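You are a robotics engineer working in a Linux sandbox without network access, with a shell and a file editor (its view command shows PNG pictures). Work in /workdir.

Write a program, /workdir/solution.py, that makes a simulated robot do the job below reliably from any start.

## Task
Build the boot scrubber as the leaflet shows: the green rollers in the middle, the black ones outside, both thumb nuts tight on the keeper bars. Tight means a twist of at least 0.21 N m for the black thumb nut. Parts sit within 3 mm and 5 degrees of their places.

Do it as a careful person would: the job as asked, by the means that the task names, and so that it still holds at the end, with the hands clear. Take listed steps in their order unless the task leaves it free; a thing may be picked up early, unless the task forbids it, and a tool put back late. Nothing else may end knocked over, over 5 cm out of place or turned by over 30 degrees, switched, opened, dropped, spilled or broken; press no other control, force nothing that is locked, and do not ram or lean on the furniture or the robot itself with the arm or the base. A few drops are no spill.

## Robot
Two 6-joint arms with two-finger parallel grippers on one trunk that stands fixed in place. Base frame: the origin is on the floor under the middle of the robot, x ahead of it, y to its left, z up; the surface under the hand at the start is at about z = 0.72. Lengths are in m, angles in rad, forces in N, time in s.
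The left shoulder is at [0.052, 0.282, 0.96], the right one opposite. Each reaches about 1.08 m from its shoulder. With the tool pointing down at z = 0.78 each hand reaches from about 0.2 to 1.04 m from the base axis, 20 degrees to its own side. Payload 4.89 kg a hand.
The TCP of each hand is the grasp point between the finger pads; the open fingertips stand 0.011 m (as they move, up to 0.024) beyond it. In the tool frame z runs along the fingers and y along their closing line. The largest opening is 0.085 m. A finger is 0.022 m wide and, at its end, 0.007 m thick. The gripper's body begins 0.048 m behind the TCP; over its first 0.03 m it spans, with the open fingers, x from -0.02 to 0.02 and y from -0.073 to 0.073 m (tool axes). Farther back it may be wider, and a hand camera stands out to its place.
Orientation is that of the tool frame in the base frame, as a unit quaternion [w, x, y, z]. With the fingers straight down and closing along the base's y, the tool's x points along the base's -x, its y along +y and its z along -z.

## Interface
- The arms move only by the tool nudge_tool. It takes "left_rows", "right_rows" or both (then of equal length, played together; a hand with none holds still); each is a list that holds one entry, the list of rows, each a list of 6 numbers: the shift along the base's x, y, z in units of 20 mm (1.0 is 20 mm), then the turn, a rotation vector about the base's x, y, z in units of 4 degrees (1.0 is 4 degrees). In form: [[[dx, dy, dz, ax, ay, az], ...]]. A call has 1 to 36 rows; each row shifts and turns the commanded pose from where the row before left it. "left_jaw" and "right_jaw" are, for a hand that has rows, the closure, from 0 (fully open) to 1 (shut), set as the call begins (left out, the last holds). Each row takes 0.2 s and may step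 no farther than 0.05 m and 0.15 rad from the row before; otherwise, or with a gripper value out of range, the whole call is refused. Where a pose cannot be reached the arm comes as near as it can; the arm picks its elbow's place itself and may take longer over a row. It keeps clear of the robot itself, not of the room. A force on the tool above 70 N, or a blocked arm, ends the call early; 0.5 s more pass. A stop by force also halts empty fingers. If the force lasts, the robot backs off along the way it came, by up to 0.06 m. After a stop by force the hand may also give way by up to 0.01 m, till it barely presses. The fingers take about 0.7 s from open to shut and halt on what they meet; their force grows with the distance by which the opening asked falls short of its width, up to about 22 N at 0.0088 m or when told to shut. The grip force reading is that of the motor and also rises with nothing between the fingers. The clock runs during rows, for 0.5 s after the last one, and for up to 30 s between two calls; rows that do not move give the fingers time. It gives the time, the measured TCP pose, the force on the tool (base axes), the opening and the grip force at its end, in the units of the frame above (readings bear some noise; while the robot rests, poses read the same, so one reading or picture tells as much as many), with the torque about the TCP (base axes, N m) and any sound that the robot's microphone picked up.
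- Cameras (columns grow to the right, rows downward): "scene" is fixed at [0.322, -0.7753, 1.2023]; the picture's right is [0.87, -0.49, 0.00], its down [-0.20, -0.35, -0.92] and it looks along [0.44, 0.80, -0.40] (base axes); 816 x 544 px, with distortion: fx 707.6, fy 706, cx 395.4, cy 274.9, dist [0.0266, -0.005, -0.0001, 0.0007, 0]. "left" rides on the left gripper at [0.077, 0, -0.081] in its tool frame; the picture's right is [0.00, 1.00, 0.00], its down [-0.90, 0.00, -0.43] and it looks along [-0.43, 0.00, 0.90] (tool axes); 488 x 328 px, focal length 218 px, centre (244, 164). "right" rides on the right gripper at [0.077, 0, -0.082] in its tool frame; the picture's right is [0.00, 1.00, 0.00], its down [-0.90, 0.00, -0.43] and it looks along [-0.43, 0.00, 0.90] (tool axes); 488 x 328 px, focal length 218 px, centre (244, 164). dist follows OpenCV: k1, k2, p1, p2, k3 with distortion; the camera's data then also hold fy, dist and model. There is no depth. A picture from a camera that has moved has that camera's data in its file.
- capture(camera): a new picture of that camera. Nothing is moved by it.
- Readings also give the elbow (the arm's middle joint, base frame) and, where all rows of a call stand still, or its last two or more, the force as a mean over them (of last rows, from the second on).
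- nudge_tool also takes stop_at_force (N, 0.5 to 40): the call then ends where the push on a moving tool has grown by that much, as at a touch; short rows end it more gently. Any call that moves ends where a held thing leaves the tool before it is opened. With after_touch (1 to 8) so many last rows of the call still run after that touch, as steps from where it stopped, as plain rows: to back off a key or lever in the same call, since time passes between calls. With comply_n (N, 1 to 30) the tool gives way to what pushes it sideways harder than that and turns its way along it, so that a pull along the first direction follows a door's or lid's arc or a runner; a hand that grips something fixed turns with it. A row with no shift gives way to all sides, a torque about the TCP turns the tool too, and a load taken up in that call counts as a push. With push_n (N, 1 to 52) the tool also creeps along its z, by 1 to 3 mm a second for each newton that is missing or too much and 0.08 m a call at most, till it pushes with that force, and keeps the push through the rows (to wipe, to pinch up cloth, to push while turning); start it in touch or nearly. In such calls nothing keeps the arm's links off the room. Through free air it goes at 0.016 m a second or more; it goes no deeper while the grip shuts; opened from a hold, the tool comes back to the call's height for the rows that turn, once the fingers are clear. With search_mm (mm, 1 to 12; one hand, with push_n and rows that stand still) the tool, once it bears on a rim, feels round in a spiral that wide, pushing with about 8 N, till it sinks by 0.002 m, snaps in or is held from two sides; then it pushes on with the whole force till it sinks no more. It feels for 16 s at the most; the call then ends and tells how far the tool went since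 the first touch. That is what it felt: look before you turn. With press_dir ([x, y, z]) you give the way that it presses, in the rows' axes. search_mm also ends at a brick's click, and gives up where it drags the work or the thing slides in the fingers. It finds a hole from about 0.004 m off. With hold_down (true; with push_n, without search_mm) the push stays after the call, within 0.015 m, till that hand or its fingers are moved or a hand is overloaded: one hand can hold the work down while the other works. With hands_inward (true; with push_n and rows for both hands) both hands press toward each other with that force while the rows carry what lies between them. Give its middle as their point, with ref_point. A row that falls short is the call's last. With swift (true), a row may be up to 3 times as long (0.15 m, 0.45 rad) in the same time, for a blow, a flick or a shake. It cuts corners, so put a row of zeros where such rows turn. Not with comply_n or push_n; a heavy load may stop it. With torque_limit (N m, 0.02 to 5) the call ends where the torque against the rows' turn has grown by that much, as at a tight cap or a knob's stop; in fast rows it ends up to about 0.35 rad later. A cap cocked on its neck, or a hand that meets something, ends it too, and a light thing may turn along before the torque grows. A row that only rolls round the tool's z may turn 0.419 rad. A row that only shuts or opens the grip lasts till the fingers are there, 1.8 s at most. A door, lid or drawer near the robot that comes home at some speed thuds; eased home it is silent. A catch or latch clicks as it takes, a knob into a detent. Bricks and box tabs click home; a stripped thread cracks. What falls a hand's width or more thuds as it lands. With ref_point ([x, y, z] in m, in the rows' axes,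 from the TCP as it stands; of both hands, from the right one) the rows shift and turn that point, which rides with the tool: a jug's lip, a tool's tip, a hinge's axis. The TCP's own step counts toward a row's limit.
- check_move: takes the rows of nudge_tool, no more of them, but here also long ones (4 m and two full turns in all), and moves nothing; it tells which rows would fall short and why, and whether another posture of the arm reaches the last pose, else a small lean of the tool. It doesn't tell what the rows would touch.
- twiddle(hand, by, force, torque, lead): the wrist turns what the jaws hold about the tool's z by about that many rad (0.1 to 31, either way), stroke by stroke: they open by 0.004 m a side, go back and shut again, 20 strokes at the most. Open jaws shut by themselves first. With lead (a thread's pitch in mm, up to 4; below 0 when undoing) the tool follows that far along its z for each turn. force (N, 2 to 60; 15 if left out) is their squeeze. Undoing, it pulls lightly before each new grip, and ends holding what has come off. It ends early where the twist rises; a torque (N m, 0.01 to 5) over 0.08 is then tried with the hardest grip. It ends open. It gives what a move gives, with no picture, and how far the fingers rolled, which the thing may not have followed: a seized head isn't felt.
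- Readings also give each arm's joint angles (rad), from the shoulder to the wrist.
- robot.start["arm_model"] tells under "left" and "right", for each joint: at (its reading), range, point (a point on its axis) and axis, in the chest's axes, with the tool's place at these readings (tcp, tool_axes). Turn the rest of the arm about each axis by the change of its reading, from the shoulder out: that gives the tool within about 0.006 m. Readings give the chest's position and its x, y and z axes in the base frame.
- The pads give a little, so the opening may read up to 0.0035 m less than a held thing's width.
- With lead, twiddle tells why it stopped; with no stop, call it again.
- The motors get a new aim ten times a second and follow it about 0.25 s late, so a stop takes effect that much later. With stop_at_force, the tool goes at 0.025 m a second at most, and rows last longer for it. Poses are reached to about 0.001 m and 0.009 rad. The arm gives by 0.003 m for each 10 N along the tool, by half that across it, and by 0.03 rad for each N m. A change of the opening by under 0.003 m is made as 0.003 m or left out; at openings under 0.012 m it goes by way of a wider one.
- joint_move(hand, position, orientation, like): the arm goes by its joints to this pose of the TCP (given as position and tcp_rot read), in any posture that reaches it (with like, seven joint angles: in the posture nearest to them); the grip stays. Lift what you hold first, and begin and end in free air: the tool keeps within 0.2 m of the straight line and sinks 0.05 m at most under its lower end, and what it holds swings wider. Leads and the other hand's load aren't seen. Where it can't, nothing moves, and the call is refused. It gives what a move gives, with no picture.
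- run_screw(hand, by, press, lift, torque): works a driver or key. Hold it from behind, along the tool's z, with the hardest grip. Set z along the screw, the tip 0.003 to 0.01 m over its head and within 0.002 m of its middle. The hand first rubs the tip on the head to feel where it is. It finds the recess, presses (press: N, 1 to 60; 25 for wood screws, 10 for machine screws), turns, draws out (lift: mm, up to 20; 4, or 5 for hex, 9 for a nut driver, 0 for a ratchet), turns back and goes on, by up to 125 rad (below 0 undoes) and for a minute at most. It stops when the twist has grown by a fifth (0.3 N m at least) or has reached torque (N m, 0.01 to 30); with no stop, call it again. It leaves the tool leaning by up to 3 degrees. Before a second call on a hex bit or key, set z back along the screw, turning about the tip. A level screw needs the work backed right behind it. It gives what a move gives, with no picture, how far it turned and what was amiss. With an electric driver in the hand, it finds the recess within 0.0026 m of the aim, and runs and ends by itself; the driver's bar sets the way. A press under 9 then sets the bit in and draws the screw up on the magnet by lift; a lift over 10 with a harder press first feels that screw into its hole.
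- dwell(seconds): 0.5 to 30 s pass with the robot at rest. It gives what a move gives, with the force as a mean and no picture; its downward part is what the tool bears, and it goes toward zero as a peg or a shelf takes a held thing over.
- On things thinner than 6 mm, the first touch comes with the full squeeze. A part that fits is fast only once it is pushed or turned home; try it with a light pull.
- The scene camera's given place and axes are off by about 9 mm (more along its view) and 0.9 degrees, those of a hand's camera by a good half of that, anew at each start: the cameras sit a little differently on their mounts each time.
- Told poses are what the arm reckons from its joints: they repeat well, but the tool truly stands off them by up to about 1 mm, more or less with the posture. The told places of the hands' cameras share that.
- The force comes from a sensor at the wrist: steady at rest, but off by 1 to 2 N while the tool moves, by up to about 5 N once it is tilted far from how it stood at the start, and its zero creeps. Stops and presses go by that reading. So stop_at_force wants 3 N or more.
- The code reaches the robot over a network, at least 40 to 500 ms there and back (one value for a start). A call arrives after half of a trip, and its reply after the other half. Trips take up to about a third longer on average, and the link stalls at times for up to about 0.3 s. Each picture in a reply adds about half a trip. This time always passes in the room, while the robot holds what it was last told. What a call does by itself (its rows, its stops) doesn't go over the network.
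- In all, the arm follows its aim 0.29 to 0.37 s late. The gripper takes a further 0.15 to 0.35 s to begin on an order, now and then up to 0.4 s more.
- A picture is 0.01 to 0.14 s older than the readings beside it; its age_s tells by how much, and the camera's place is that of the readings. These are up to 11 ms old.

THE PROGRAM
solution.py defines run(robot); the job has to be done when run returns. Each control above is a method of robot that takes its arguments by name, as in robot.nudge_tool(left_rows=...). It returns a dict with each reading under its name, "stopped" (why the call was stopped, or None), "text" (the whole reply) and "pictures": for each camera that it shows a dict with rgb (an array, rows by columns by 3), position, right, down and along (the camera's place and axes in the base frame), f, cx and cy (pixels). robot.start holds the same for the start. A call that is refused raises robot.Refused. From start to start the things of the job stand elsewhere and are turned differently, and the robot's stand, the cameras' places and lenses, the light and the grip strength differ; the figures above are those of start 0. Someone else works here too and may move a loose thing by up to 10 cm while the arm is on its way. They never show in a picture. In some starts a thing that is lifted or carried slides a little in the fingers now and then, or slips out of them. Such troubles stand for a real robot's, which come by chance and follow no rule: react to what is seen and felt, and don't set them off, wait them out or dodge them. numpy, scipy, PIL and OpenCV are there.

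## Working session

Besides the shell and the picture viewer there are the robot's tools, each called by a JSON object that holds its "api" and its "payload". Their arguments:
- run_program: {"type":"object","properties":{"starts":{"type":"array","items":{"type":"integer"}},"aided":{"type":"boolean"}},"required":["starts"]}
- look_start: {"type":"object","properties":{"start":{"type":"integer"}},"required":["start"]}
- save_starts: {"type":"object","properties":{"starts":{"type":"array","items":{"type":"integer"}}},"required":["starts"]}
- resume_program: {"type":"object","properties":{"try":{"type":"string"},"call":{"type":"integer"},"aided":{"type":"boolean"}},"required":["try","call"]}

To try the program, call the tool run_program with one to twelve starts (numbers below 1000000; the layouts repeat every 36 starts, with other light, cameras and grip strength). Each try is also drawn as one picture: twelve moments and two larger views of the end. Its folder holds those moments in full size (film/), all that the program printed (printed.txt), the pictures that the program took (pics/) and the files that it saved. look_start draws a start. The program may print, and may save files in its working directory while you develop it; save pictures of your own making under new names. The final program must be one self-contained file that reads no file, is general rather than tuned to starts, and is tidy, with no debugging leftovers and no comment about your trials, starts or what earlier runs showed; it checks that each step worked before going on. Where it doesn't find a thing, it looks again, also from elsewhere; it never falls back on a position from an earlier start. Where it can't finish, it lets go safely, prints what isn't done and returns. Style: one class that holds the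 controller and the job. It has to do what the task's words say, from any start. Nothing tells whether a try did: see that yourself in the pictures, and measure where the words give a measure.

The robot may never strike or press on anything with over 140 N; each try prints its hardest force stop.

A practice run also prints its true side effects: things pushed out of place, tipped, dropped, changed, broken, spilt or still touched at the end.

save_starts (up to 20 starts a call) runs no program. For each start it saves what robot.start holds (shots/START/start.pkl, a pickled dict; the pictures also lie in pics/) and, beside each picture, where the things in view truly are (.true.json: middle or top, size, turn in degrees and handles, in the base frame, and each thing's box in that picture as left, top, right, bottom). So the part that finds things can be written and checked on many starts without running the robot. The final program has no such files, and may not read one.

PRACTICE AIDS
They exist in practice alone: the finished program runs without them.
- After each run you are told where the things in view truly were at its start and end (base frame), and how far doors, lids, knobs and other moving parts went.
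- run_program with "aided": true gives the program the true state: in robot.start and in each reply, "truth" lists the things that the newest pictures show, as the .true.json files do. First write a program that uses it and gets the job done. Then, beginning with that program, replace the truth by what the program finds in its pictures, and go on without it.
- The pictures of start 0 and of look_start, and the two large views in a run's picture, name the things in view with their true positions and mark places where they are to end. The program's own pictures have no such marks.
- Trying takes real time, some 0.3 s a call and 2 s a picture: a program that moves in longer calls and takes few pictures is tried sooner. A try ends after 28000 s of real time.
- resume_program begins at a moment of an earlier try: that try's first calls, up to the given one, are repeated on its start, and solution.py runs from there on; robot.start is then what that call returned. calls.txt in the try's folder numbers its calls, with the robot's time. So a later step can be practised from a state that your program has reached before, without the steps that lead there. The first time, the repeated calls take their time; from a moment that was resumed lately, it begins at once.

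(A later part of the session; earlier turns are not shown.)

View /workdir/view/s0big.png

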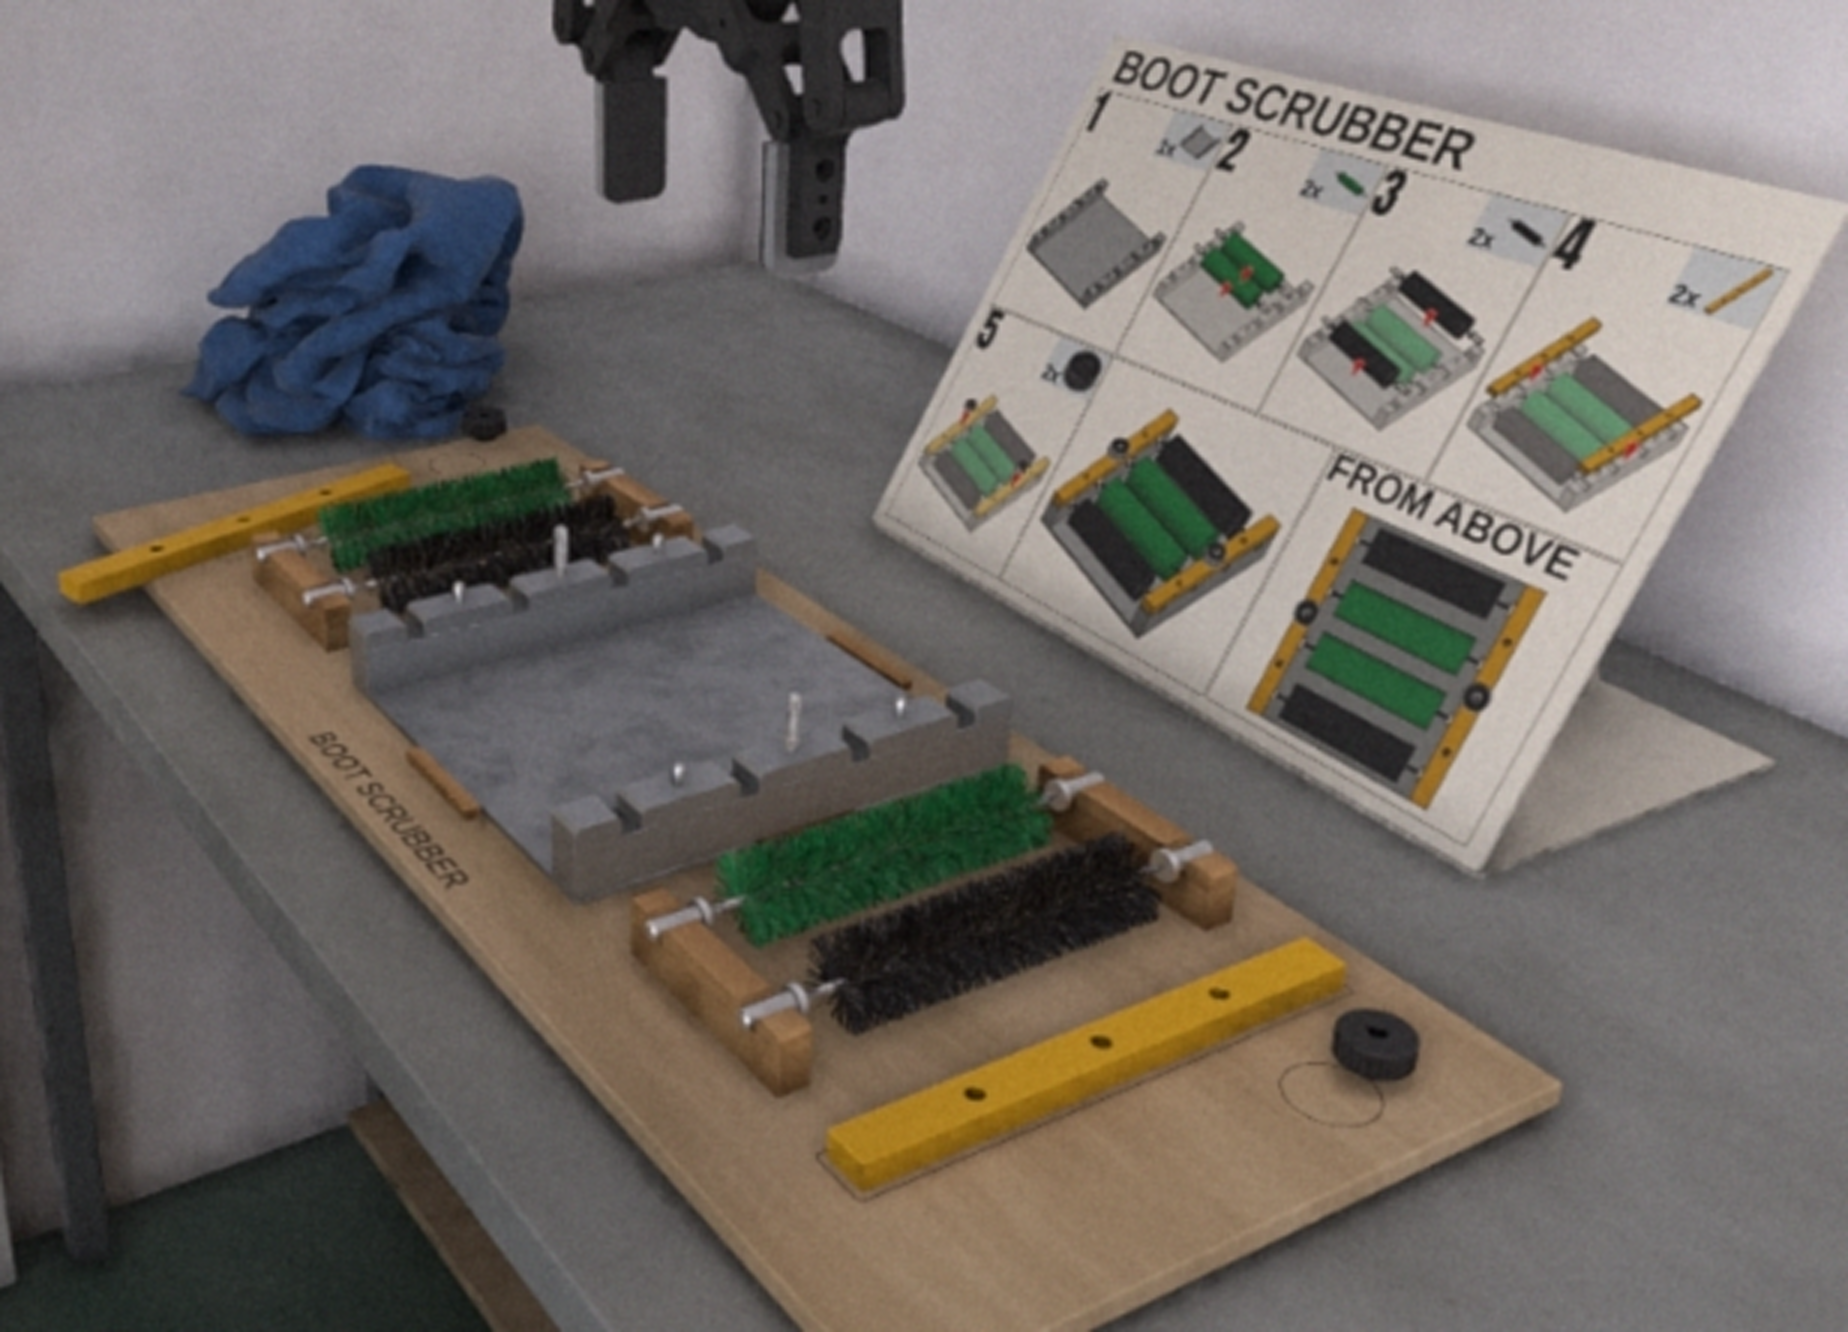

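View /workdir/view/scenes0.png

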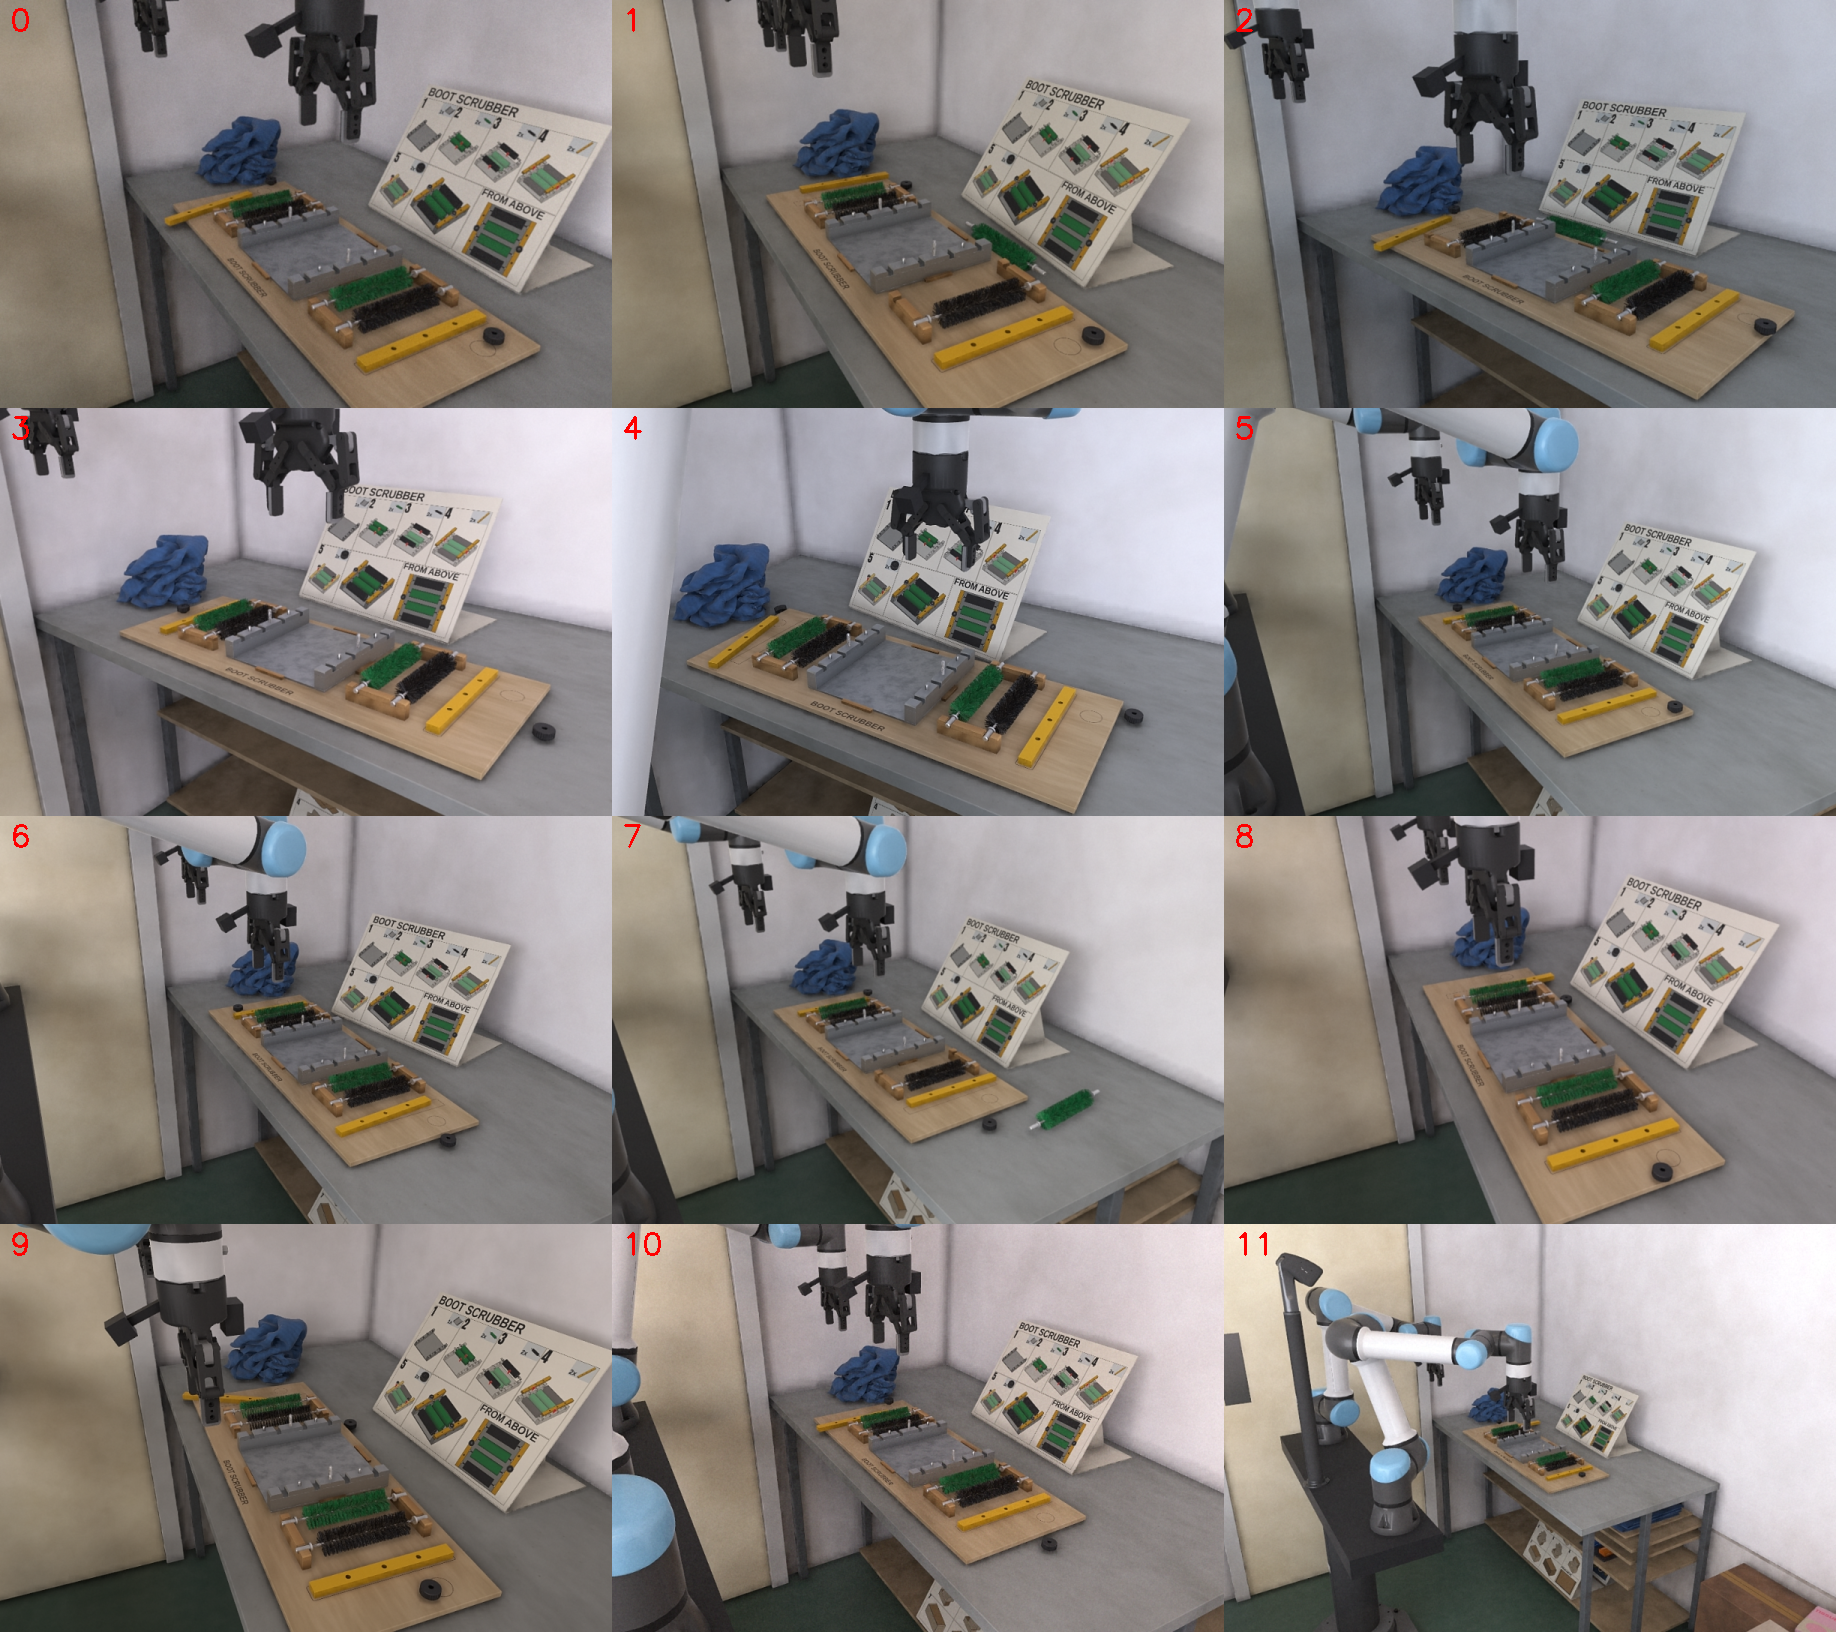

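```bash
cd /workdir; cat > lay.py <<'EOF'
import json,pickle,sys
import numpy as np
def things(s):
    th={}
    for c in ['scene','left','right']:
        for t in json.load(open(f'shots/{s}/pics/000_{c}.true.json'))['things']:
            th[(t['name'],tuple(t['centre']))]=t
    return list(th.values())
if __name__=='__main__':
  for s in range(36):
    th=things(s)
    fr=[t for t in th if t['name'].endswith('frame')]
    bl=[t for t in th if t['name']=='black brush roller']
    if fr: f=np.array(fr[0]['centre']); fy=fr[0]['yaw']
    else:
        f=np.mean([t['centre'] for t in bl],0)+[0,0.031,0]; fy=None
    out=f'{s:2d} F({f[0]:.3f},{f[1]:.3f},{fy})'
    for t in sorted(th,key=lambda t:(t['name'],t['centre'][1])):
        n=t['name']; r=np.array(t['centre'])-f
        k={'black brush roller':'K','green brush roller':'G','yellow keeper bar':'B','black thumb nut':'N','boot scrubber leaflet':'L'}.get(n)
        if k is None:
            if n not in('boot scrubber frame','boot scrubber kit board','blue work t-shirt'): out+=' ?'+n
            continue
        if k in 'KGB' and abs(r[0])<0.002 and min(abs(abs(r[1])-v) for v in (.166,.228,.29))<.002: continue
        out+=f" {k}({r[0]*1000:.0f},{r[1]*1000:.0f},z{t['centre'][2]*1000-720:.0f}"+(f",y{t['yaw']:.0f}" if k!='N' else '')+(f",T{t['tilt']}" if t['tilt'] and k!='G' else '')+')'
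    print(out, len(th))
EOF
python3 lay.py
```

```text
 0 F(0.773,-0.060,-90.0) N(83,-337,z20) N(94,369,z20) B(-91,299,z18,y103) 11
 1 F(0.723,-0.060,-90.0) N(96,-349,z20) N(158,284,z8) G(153,-86,z18,y90) B(29,349,z18,y-91) 11
 2 F(0.873,-0.010,-90.0) N(35,-371,z20) N(65,374,z20) G(162,83,z18,y-89) B(-83,313,z18,y-76) 11
 3 F(0.823,-0.060,-90.0) N(-11,-405,z8) N(-2,357,z20) 11
 4 F(0.723,-0.060,-90.0) N(100,-398,z8) N(119,386,z10,T39) L(285,49,z133,y-100) B(-41,331,z18,y103) 12
 5 F(0.723,-0.060,-90.0) N(101,-360,z20) N(-39,367,z20) L(331,-52,z133,y-88) 12
 6 F(0.773,-0.060,-90.0) N(40,-396,z8) N(-82,332,z20) B(-23,-289,z18,y-86) 11
 7 F(0.723,-0.010,-90.0) N(1,-411,z8) N(134,335,z20) G(155,-460,z19,y7) B(11,-278,z18,y89) 11
 8 F(0.773,-0.060,-90.0) N(28,-366,z20) N(149,170,z8) B(58,279,z18,y94) 11
 9 F(0.773,-0.060,-90.0) N(38,-347,z20) N(150,126,z8) B(-78,328,z18,y60) 10
10 F(0.723,-0.010,-90.0) N(6,-409,z8) N(81,364,z20) B(-67,287,z18,y92) 11
11 F(0.823,-0.010,None) N(29,-334,z20) N(46,371,z20) B(112,275,z18,y-91) 9
12 F(0.723,-0.010,-90.0) N(85,-369,z20) N(-62,358,z20) 11
13 F(0.773,-0.060,-90.0) N(83,-366,z20) N(149,295,z10,T21) B(57,-293,z18,y94) B(-63,358,z18,y-94) 11
14 F(0.773,-0.060,-90.0) K(159,-174,z18,y-94) N(-11,-389,z10,T20) N(151,171,z8) 11
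15 F(0.723,-0.010,-90.0) N(78,-390,z14,T90) N(13,397,z14,T90) 11
16 F(0.723,0.040,-90.0) K(104,-422,z18,y171) N(76,-347,z20) N(41,374,z20) 11
17 F(0.773,-0.060,-90.0) N(23,-358,z20) N(151,242,z8) 10
18 F(0.723,-0.060,-90.0) N(73,-414,z8) N(57,388,z10,T39) B(142,205,z17,y29,T170) 11
19 F(0.723,-0.060,-90.0) N(57,-414,z8) N(157,223,z8) 11
20 F(0.773,-0.060,-90.0) N(21,-373,z20) N(158,168,z8) B(53,313,z18,y103) 11
21 F(0.773,-0.010,-90.0) N(-9,-406,z8) N(-66,356,z20) 11
22 F(0.723,0.040,-90.0) N(10,-385,z13,T61) N(154,220,z8) B(30,331,z18,y-109) 11
23 F(0.589,0.433,-45.0) K(161,-161,z34,y45) K(-117,118,z34,y45) N(322,-186,z20) N(-126,334,z10,T24) G(117,-117,z34,y45) G(-161,162,z34,y45) B(205,-205,z18,y-45) B(-286,156,z18,y-47) 10
24 F(0.823,-0.060,-90.0) N(-54,-384,z14,T90) N(24,338,z20) 10
25 F(0.823,0.040,-90.0) N(18,-340,z20) N(-13,361,z20) 11
26 F(0.773,-0.060,-90.0) N(81,-403,z8) N(-75,346,z20) 11
27 F(0.773,-0.060,-90.0) N(18,-406,z8) N(-64,349,z20) 11
28 F(0.723,-0.010,-90.0) N(91,-415,z8) N(114,344,z20) 11
29 F(0.773,-0.010,-90.0) N(5,-353,z20) N(-16,336,z20) 11
30 F(0.773,-0.060,-90.0) N(7,-420,z8) N(68,362,z20) G(160,-200,z19,y88) B(-26,287,z18,y-96) 11
31 F(0.823,-0.010,-90.0) N(21,-360,z20) N(115,341,z20) G(42,268,z30,y14) B(165,81,z10,y-5,T90) 11
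32 F(0.773,-0.060,-90.0) N(31,-359,z20) N(-21,390,z14,T90) 11
33 F(0.823,0.040,None) N(16,-395,z8) N(113,362,z20) B(-17,332,z18,y-58) 8
34 F(0.823,-0.060,-90.0) K(186,-276,z18,y-87,T120) N(80,-409,z8) N(-20,354,z20) 11
35 F(0.823,0.040,-90.0) N(-3,-389,z10,T21) N(157,211,z8) B(79,-296,z18,y91) B(84,343,z18,y-78) 10
```

View /workdir/view/scenes1.png

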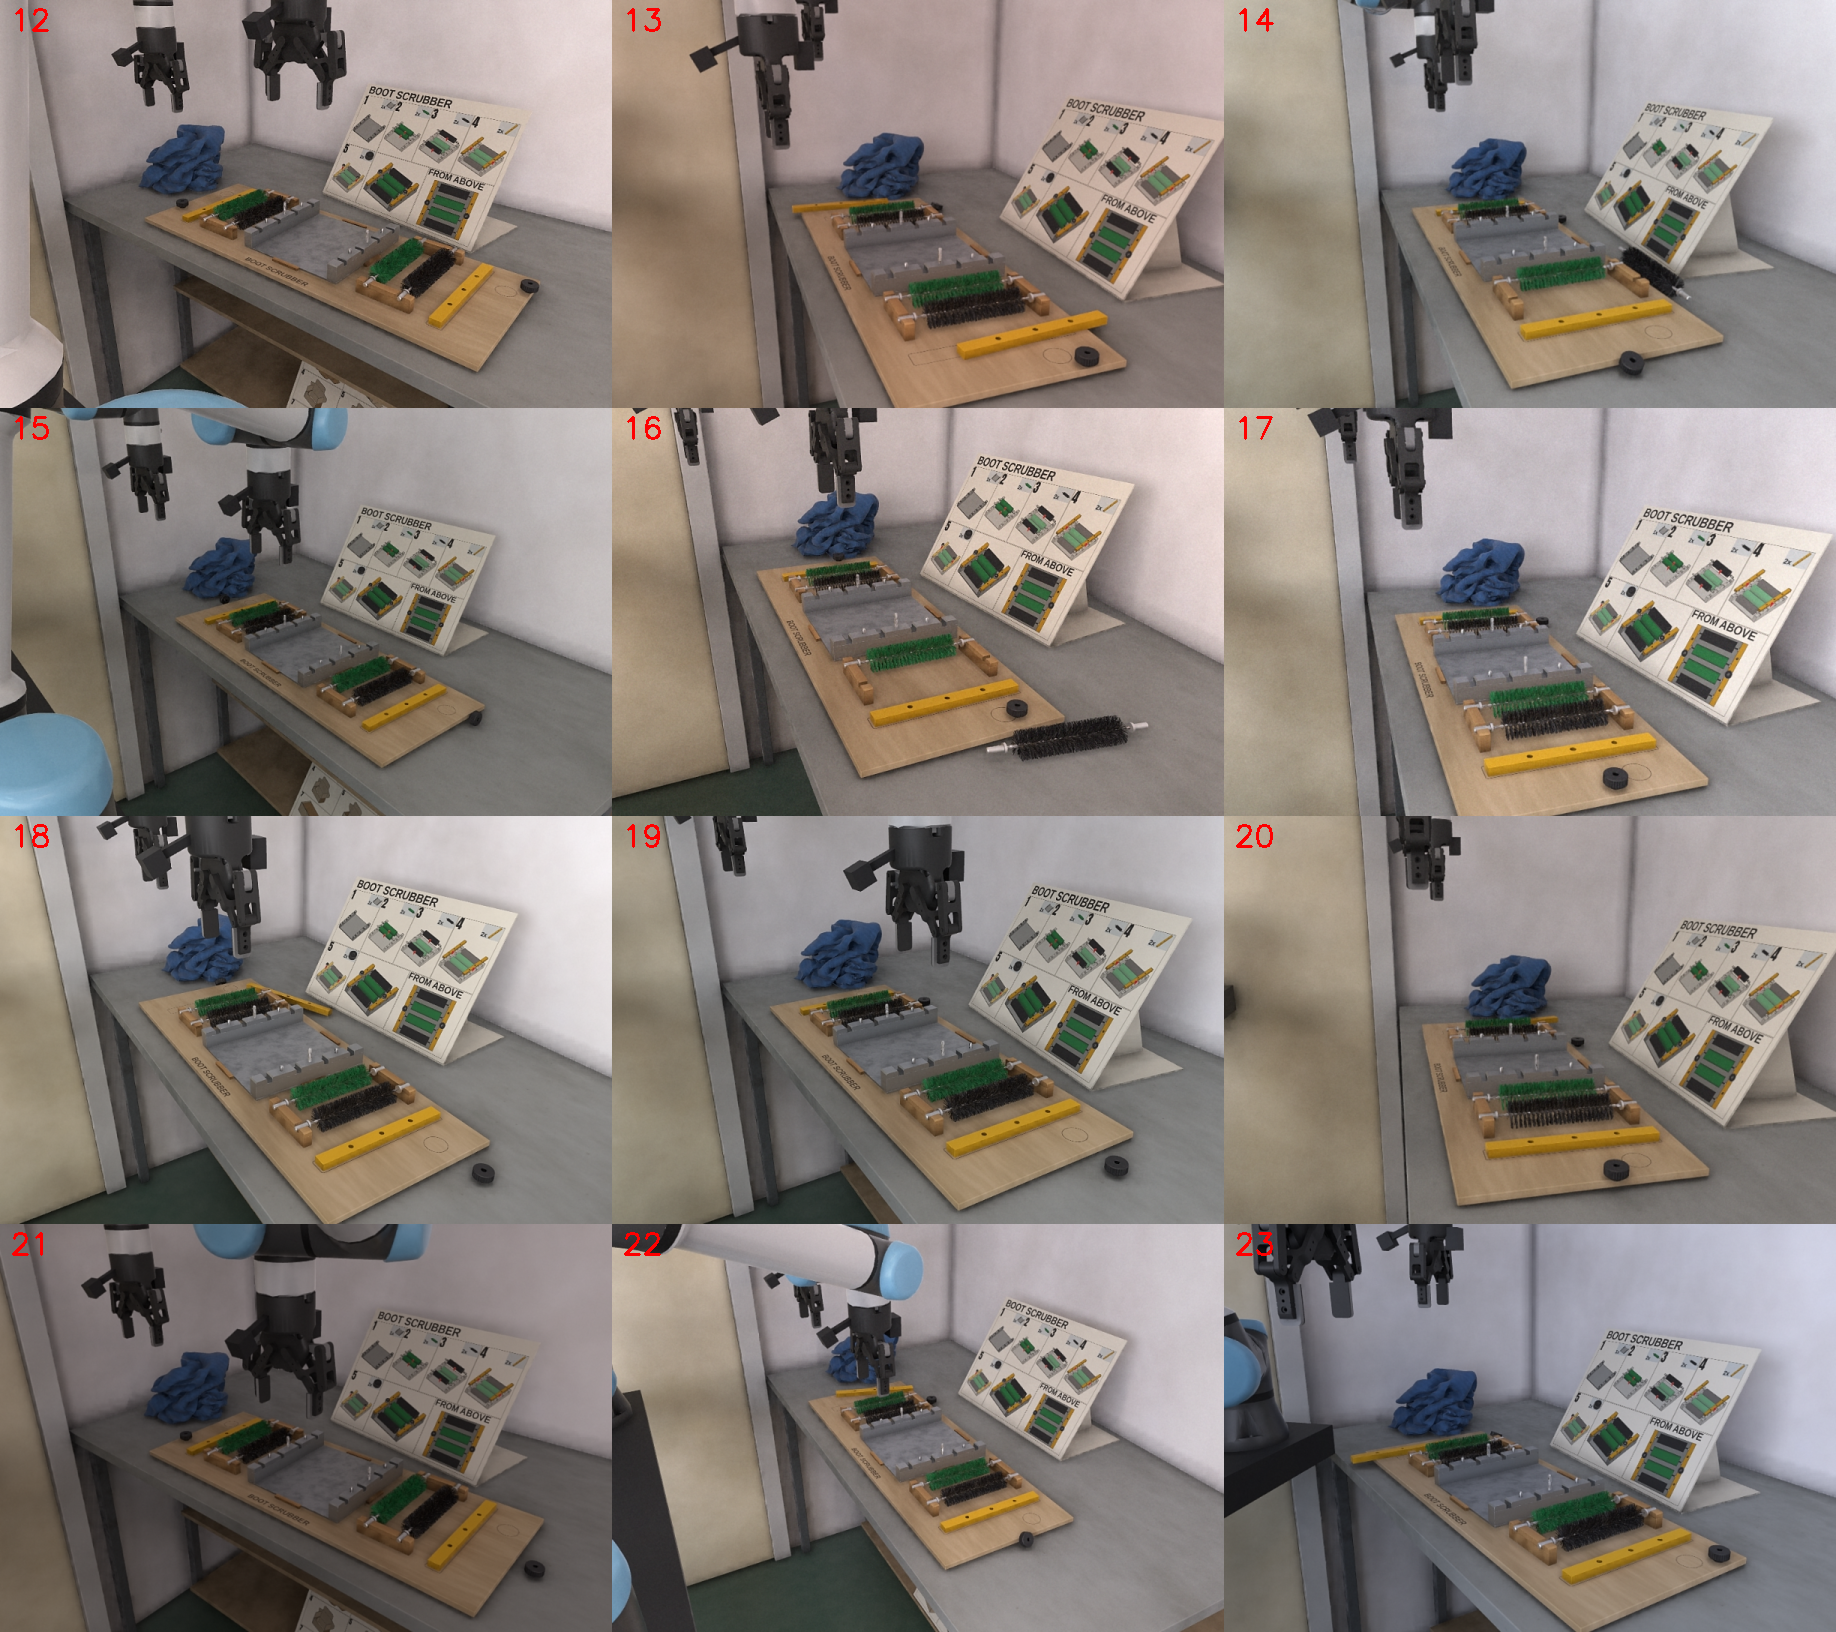

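View /workdir/view/scenes2.png

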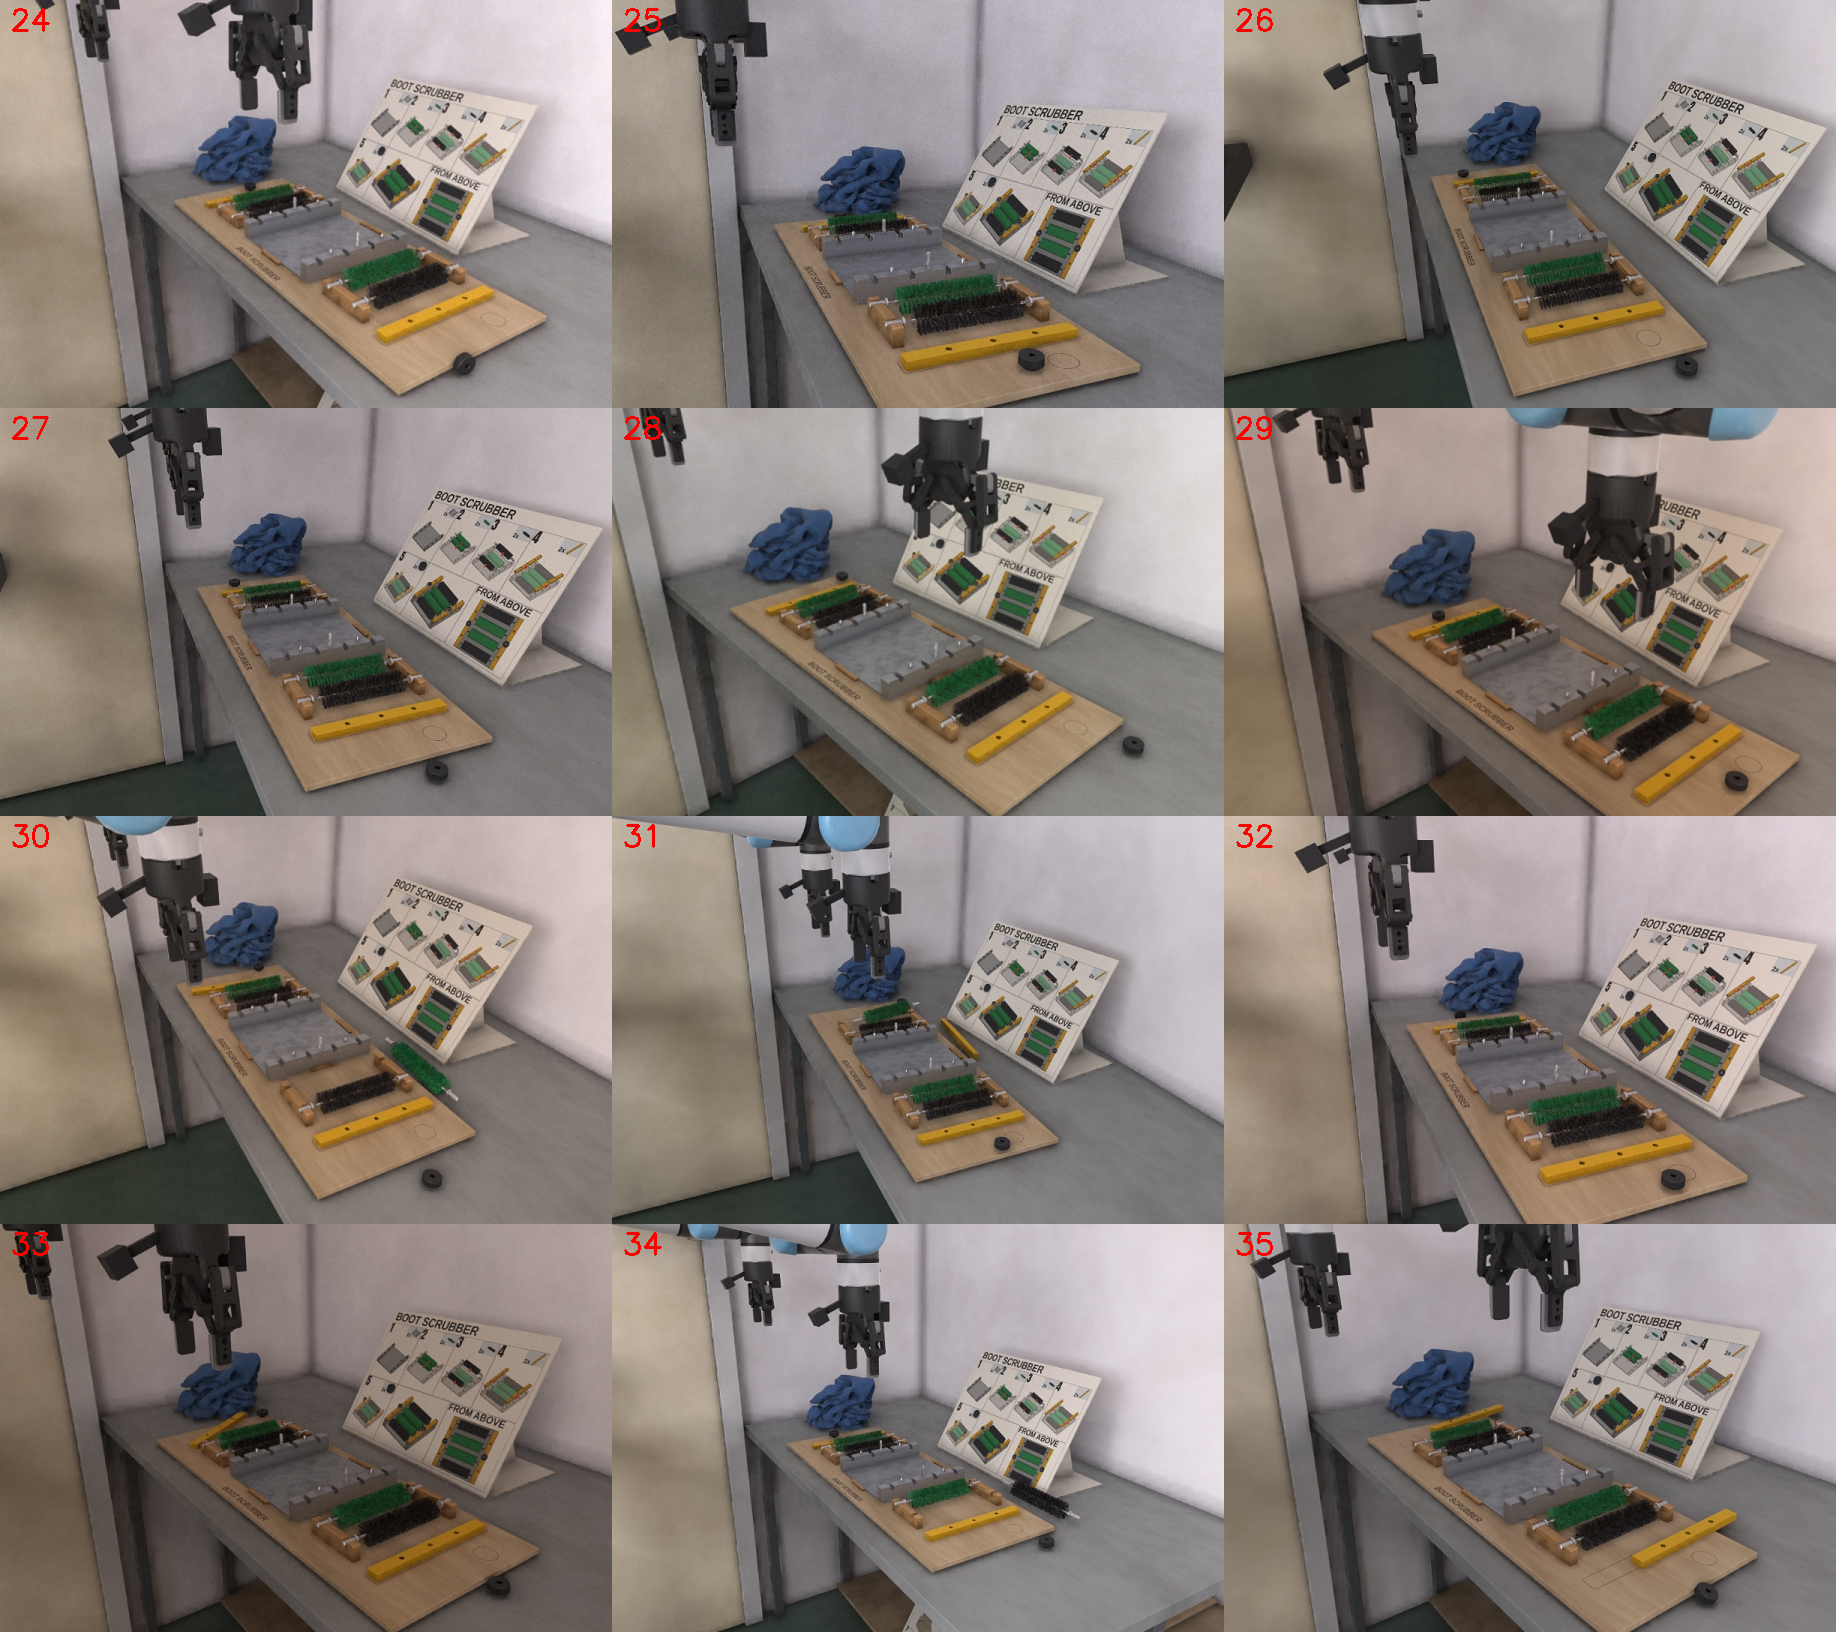

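```bash
cd /workdir; python3 -c "
import cv2,numpy as np
ims=[]
for s in [4,15,18,22,23,31]:
  for c in ['right','left']:
    im=cv2.imread(f'shots/{s}/pics/000_{c}.png')
    cv2.putText(im,str(s)+c,(10,30),0,.7,(0,0,255),2); ims.append(im)
cv2.imwrite(f'view/hands.png',np.vstack([np.hstack(ims[i*4:i*4+4]) for i in range(3)]))
import pickle
for s in range(36):
    d=pickle.load(open(f'shots/{s}/start.pkl','rb'))
    print(s,d['left_position'],d['left_tcp_rot'],d['right_position'],d['right_tcp_rot'],d['pictures']['left']['f'],d['pictures']['right']['f'],d['pictures']['left']['rgb'].shape,'dist' in d['pictures']['left'])
"
```

```text
0 [0.5987, 0.2528, 1.0823] [0.0, 0.0, 1.0, 0.0] [0.6509, -0.2797, 1.0483] [0.0, 0.001, 1.0, 0.0] 217.8 217.8 (328, 488, 3) False
1 [0.6328, 0.3527, 1.0526] [0.0, 0.0, 1.0, -0.001] [0.5389, -0.1526, 1.0828] [-0.001, -0.001, 1.0, 0.0] 217.8 217.8 (328, 488, 3) False
2 [0.6083, 0.424, 1.0264] [0.0, 0.0, 1.0, 0.0] [0.6284, -0.1274, 0.9813] [0.0, 0.0, 1.0, 0.0] 217.8 217.8 (328, 488, 3) False
3 [0.6191, 0.3725, 1.049] [0.0, 0.0, 1.0, 0.0] [0.6469, -0.1828, 1.0246] [0.0, -0.001, 1.0, 0.0] 217.8 217.8 (328, 488, 3) False
4 [0.5517, 0.3104, 1.062] [0.0, 0.0, 1.0, 0.0] [0.6684, -0.1744, 0.9977] [-0.001, 0.0, 1.0, 0.0] 217.8 217.8 (328, 488, 3) False
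5 [0.599, 0.2532, 1.0146] [0.0, 0.001, 1.0, 0.0] [0.6522, -0.2018, 0.9761] [0.0, 0.0, 1.0, 0.0] 217.8 217.8 (328, 488, 3) False
6 [0.6062, 0.3237, 1.0476] [-0.001, 0.0, 1.0, 0.0] [0.6, -0.1402, 0.9913] [-0.001, 0.0, 1.0, 0.002] 217.8 217.8 (328, 488, 3) False
7 [0.5212, 0.294, 1.0038] [0.0, 0.0, 1.0, 0.0] [0.6106, -0.1545, 0.9971] [0.0, 0.0, 1.0, 0.0] 217.8 217.8 (328, 488, 3) False
8 [0.6922, 0.3396, 0.9949] [0.0, 0.001, 1.0, 0.0] [0.6313, -0.2222, 1.0346] [0.0, 0.001, 1.0, 0.0] 217.8 217.8 (328, 488, 3) False
9 [0.553, 0.2471, 1.0571] [0.0, 0.0, 1.0, 0.0] [0.5612, -0.2287, 0.9839] [-0.001, 0.0, 1.0, 0.0] 217.8 217.8 (328, 488, 3) False
10 [0.6578, 0.3811, 0.9883] [-0.001, -0.001, 1.0, -0.001] [0.5312, -0.1788, 1.0815] [0.0, 0.0, 1.0, 0.0] 217.8 217.8 (328, 488, 3) False
11 [0.5539, 0.388, 0.9898] [0.0, -0.001, 1.0, 0.0] [0.4241, -0.5647, 1.1113] [0.0, 0.0, 1.0, 0.0] 217.8 217.8 (328, 488, 3) False
12 [0.6285, 0.3418, 0.9782] [0.0, 0.0, 1.0, 0.0] [0.5554, -0.0755, 1.0568] [0.0, 0.001, 1.0, 0.001] 217.8 217.8 (328, 488, 3) False
13 [0.6708, 0.3155, 1.0737] [0.0, 0.0, 1.0, 0.0] [0.5384, -0.156, 0.9862] [0.0, 0.0, 1.0, 0.0] 217.8 217.8 (328, 488, 3) False
14 [0.6847, 0.2833, 0.9796] [0.0, 0.001, 1.0, 0.0] [0.6255, -0.1837, 1.0554] [0.0, 0.0, 1.0, 0.0] 217.8 217.8 (328, 488, 3) False
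15 [0.5104, 0.3125, 1.0349] [0.0, 0.001, 1.0, 0.0] [0.5523, -0.0938, 1.0294] [0.0, 0.001, 1.0, 0.0] 217.8 217.8 (328, 488, 3) False
16 [0.4683, 0.416, 0.9924] [0.0, -0.001, 1.0, 0.0] [0.6122, -0.1312, 1.0158] [0.0, 0.0, 1.0, 0.0] 217.8 217.8 (328, 488, 3) False
17 [0.5483, 0.263, 1.0746] [0.0, 0.0, 1.0, 0.0] [0.5978, -0.2445, 1.0233] [0.0, 0.001, 1.0, 0.0] 217.8 217.8 (328, 488, 3) False
18 [0.6303, 0.2866, 1.0071] [0.001, 0.001, 1.0, 0.0] [0.5579, -0.2077, 1.0257] [0.0, 0.0, 1.0, 0.0] 217.8 217.8 (328, 488, 3) False
19 [0.5266, 0.2969, 1.0376] [0.0, 0.001, 1.0, 0.0] [0.6275, -0.2542, 0.9819] [-0.001, 0.0, 1.0, 0.0] 217.8 217.8 (328, 488, 3) False
20 [0.66, 0.2826, 1.0268] [0.0, 0.001, 1.0, 0.0] [0.5963, -0.2699, 1.0531] [0.0, 0.0, 1.0, 0.0] 217.8 217.8 (328, 488, 3) False
21 [0.5984, 0.2979, 1.0066] [0.0, 0.0, 1.0, 0.0] [0.5493, -0.1109, 0.9925] [0.0, 0.001, 1.0, 0.0] 217.8 217.8 (328, 488, 3) False
22 [0.5679, 0.3168, 0.997] [0.0, 0.0, 1.0, 0.0] [0.5537, -0.0832, 0.9884] [0.0, 0.0, 1.0, 0.001] 217.8 217.8 (328, 488, 3) False
23 [0.4292, 0.4839, 1.0623] [0.0, 0.0, 1.0, 0.0] [0.4718, 0.0472, 1.0729] [0.0, 0.0, 1.0, -0.001] 217.8 217.8 (328, 488, 3) False
24 [0.5533, 0.3569, 1.0605] [0.0, 0.0, 1.0, 0.0] [0.5977, -0.2546, 1.0511] [0.0, 0.0, 1.0, 0.0] 217.8 217.8 (328, 488, 3) False
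25 [0.5827, 0.4391, 1.0215] [0.001, 0.0, 1.0, 0.0] [0.5538, -0.0873, 0.9781] [0.001, 0.0, 1.0, 0.0] 217.8 217.8 (328, 488, 3) False
26 [0.6083, 0.3669, 1.067] [0.0, 0.0, 1.0, 0.0] [0.5385, -0.1556, 0.9889] [0.0, 0.0, 1.0, 0.0] 217.8 217.8 (328, 488, 3) False
27 [0.5815, 0.255, 1.0264] [-0.002, -0.001, 1.0, -0.003] [0.5439, -0.136, 1.0192] [0.0, 0.001, 1.0, 0.0] 217.8 217.8 (328, 488, 3) False
28 [0.505, 0.3722, 1.058] [0.0, 0.0, 1.0, 0.0] [0.6503, -0.1987, 1.0178] [0.0, 0.0, 1.0, 0.0] 217.8 217.8 (328, 488, 3) False
29 [0.5768, 0.2927, 1.0561] [0.0, 0.0, 1.0, 0.0] [0.6735, -0.2218, 0.9822] [0.0, 0.0, 1.0, 0.0] 217.8 217.8 (328, 488, 3) False
30 [0.5327, 0.3254, 1.0461] [0.0, 0.0, 1.0, 0.0] [0.5258, -0.1929, 1.0001] [-0.001, 0.0, 1.0, 0.0] 217.8 217.8 (328, 488, 3) False
31 [0.7072, 0.3194, 0.9857] [0.0, 0.001, 1.0, 0.0] [0.6526, -0.2123, 1.0576] [0.0, 0.001, 1.0, 0.0] 217.8 217.8 (328, 488, 3) False
32 [0.5945, 0.3408, 1.0063] [0.0, 0.0, 1.0, 0.0] [0.5234, -0.2011, 1.0117] [0.0, 0.0, 1.0, 0.0] 217.8 217.8 (328, 488, 3) False
33 [0.4834, 0.4081, 1.0721] [0.0, 0.0, 1.0, 0.0] [0.5398, -0.1496, 1.0509] [0.0, 0.001, 1.0, 0.001] 217.8 217.8 (328, 488, 3) False
34 [0.6464, 0.3749, 1.0723] [0.0, 0.0, 1.0, 0.0] [0.659, -0.2017, 1.0447] [0.002, 0.0, 1.0, -0.001] 217.8 217.8 (328, 488, 3) False
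35 [0.5712, 0.2925, 1.0042] [0.001, -0.001, 1.0, -0.002] [0.6403, -0.2017, 1.0801] [0.0, 0.001, 1.0, 0.0] 217.8 217.8 (328, 488, 3) False
```

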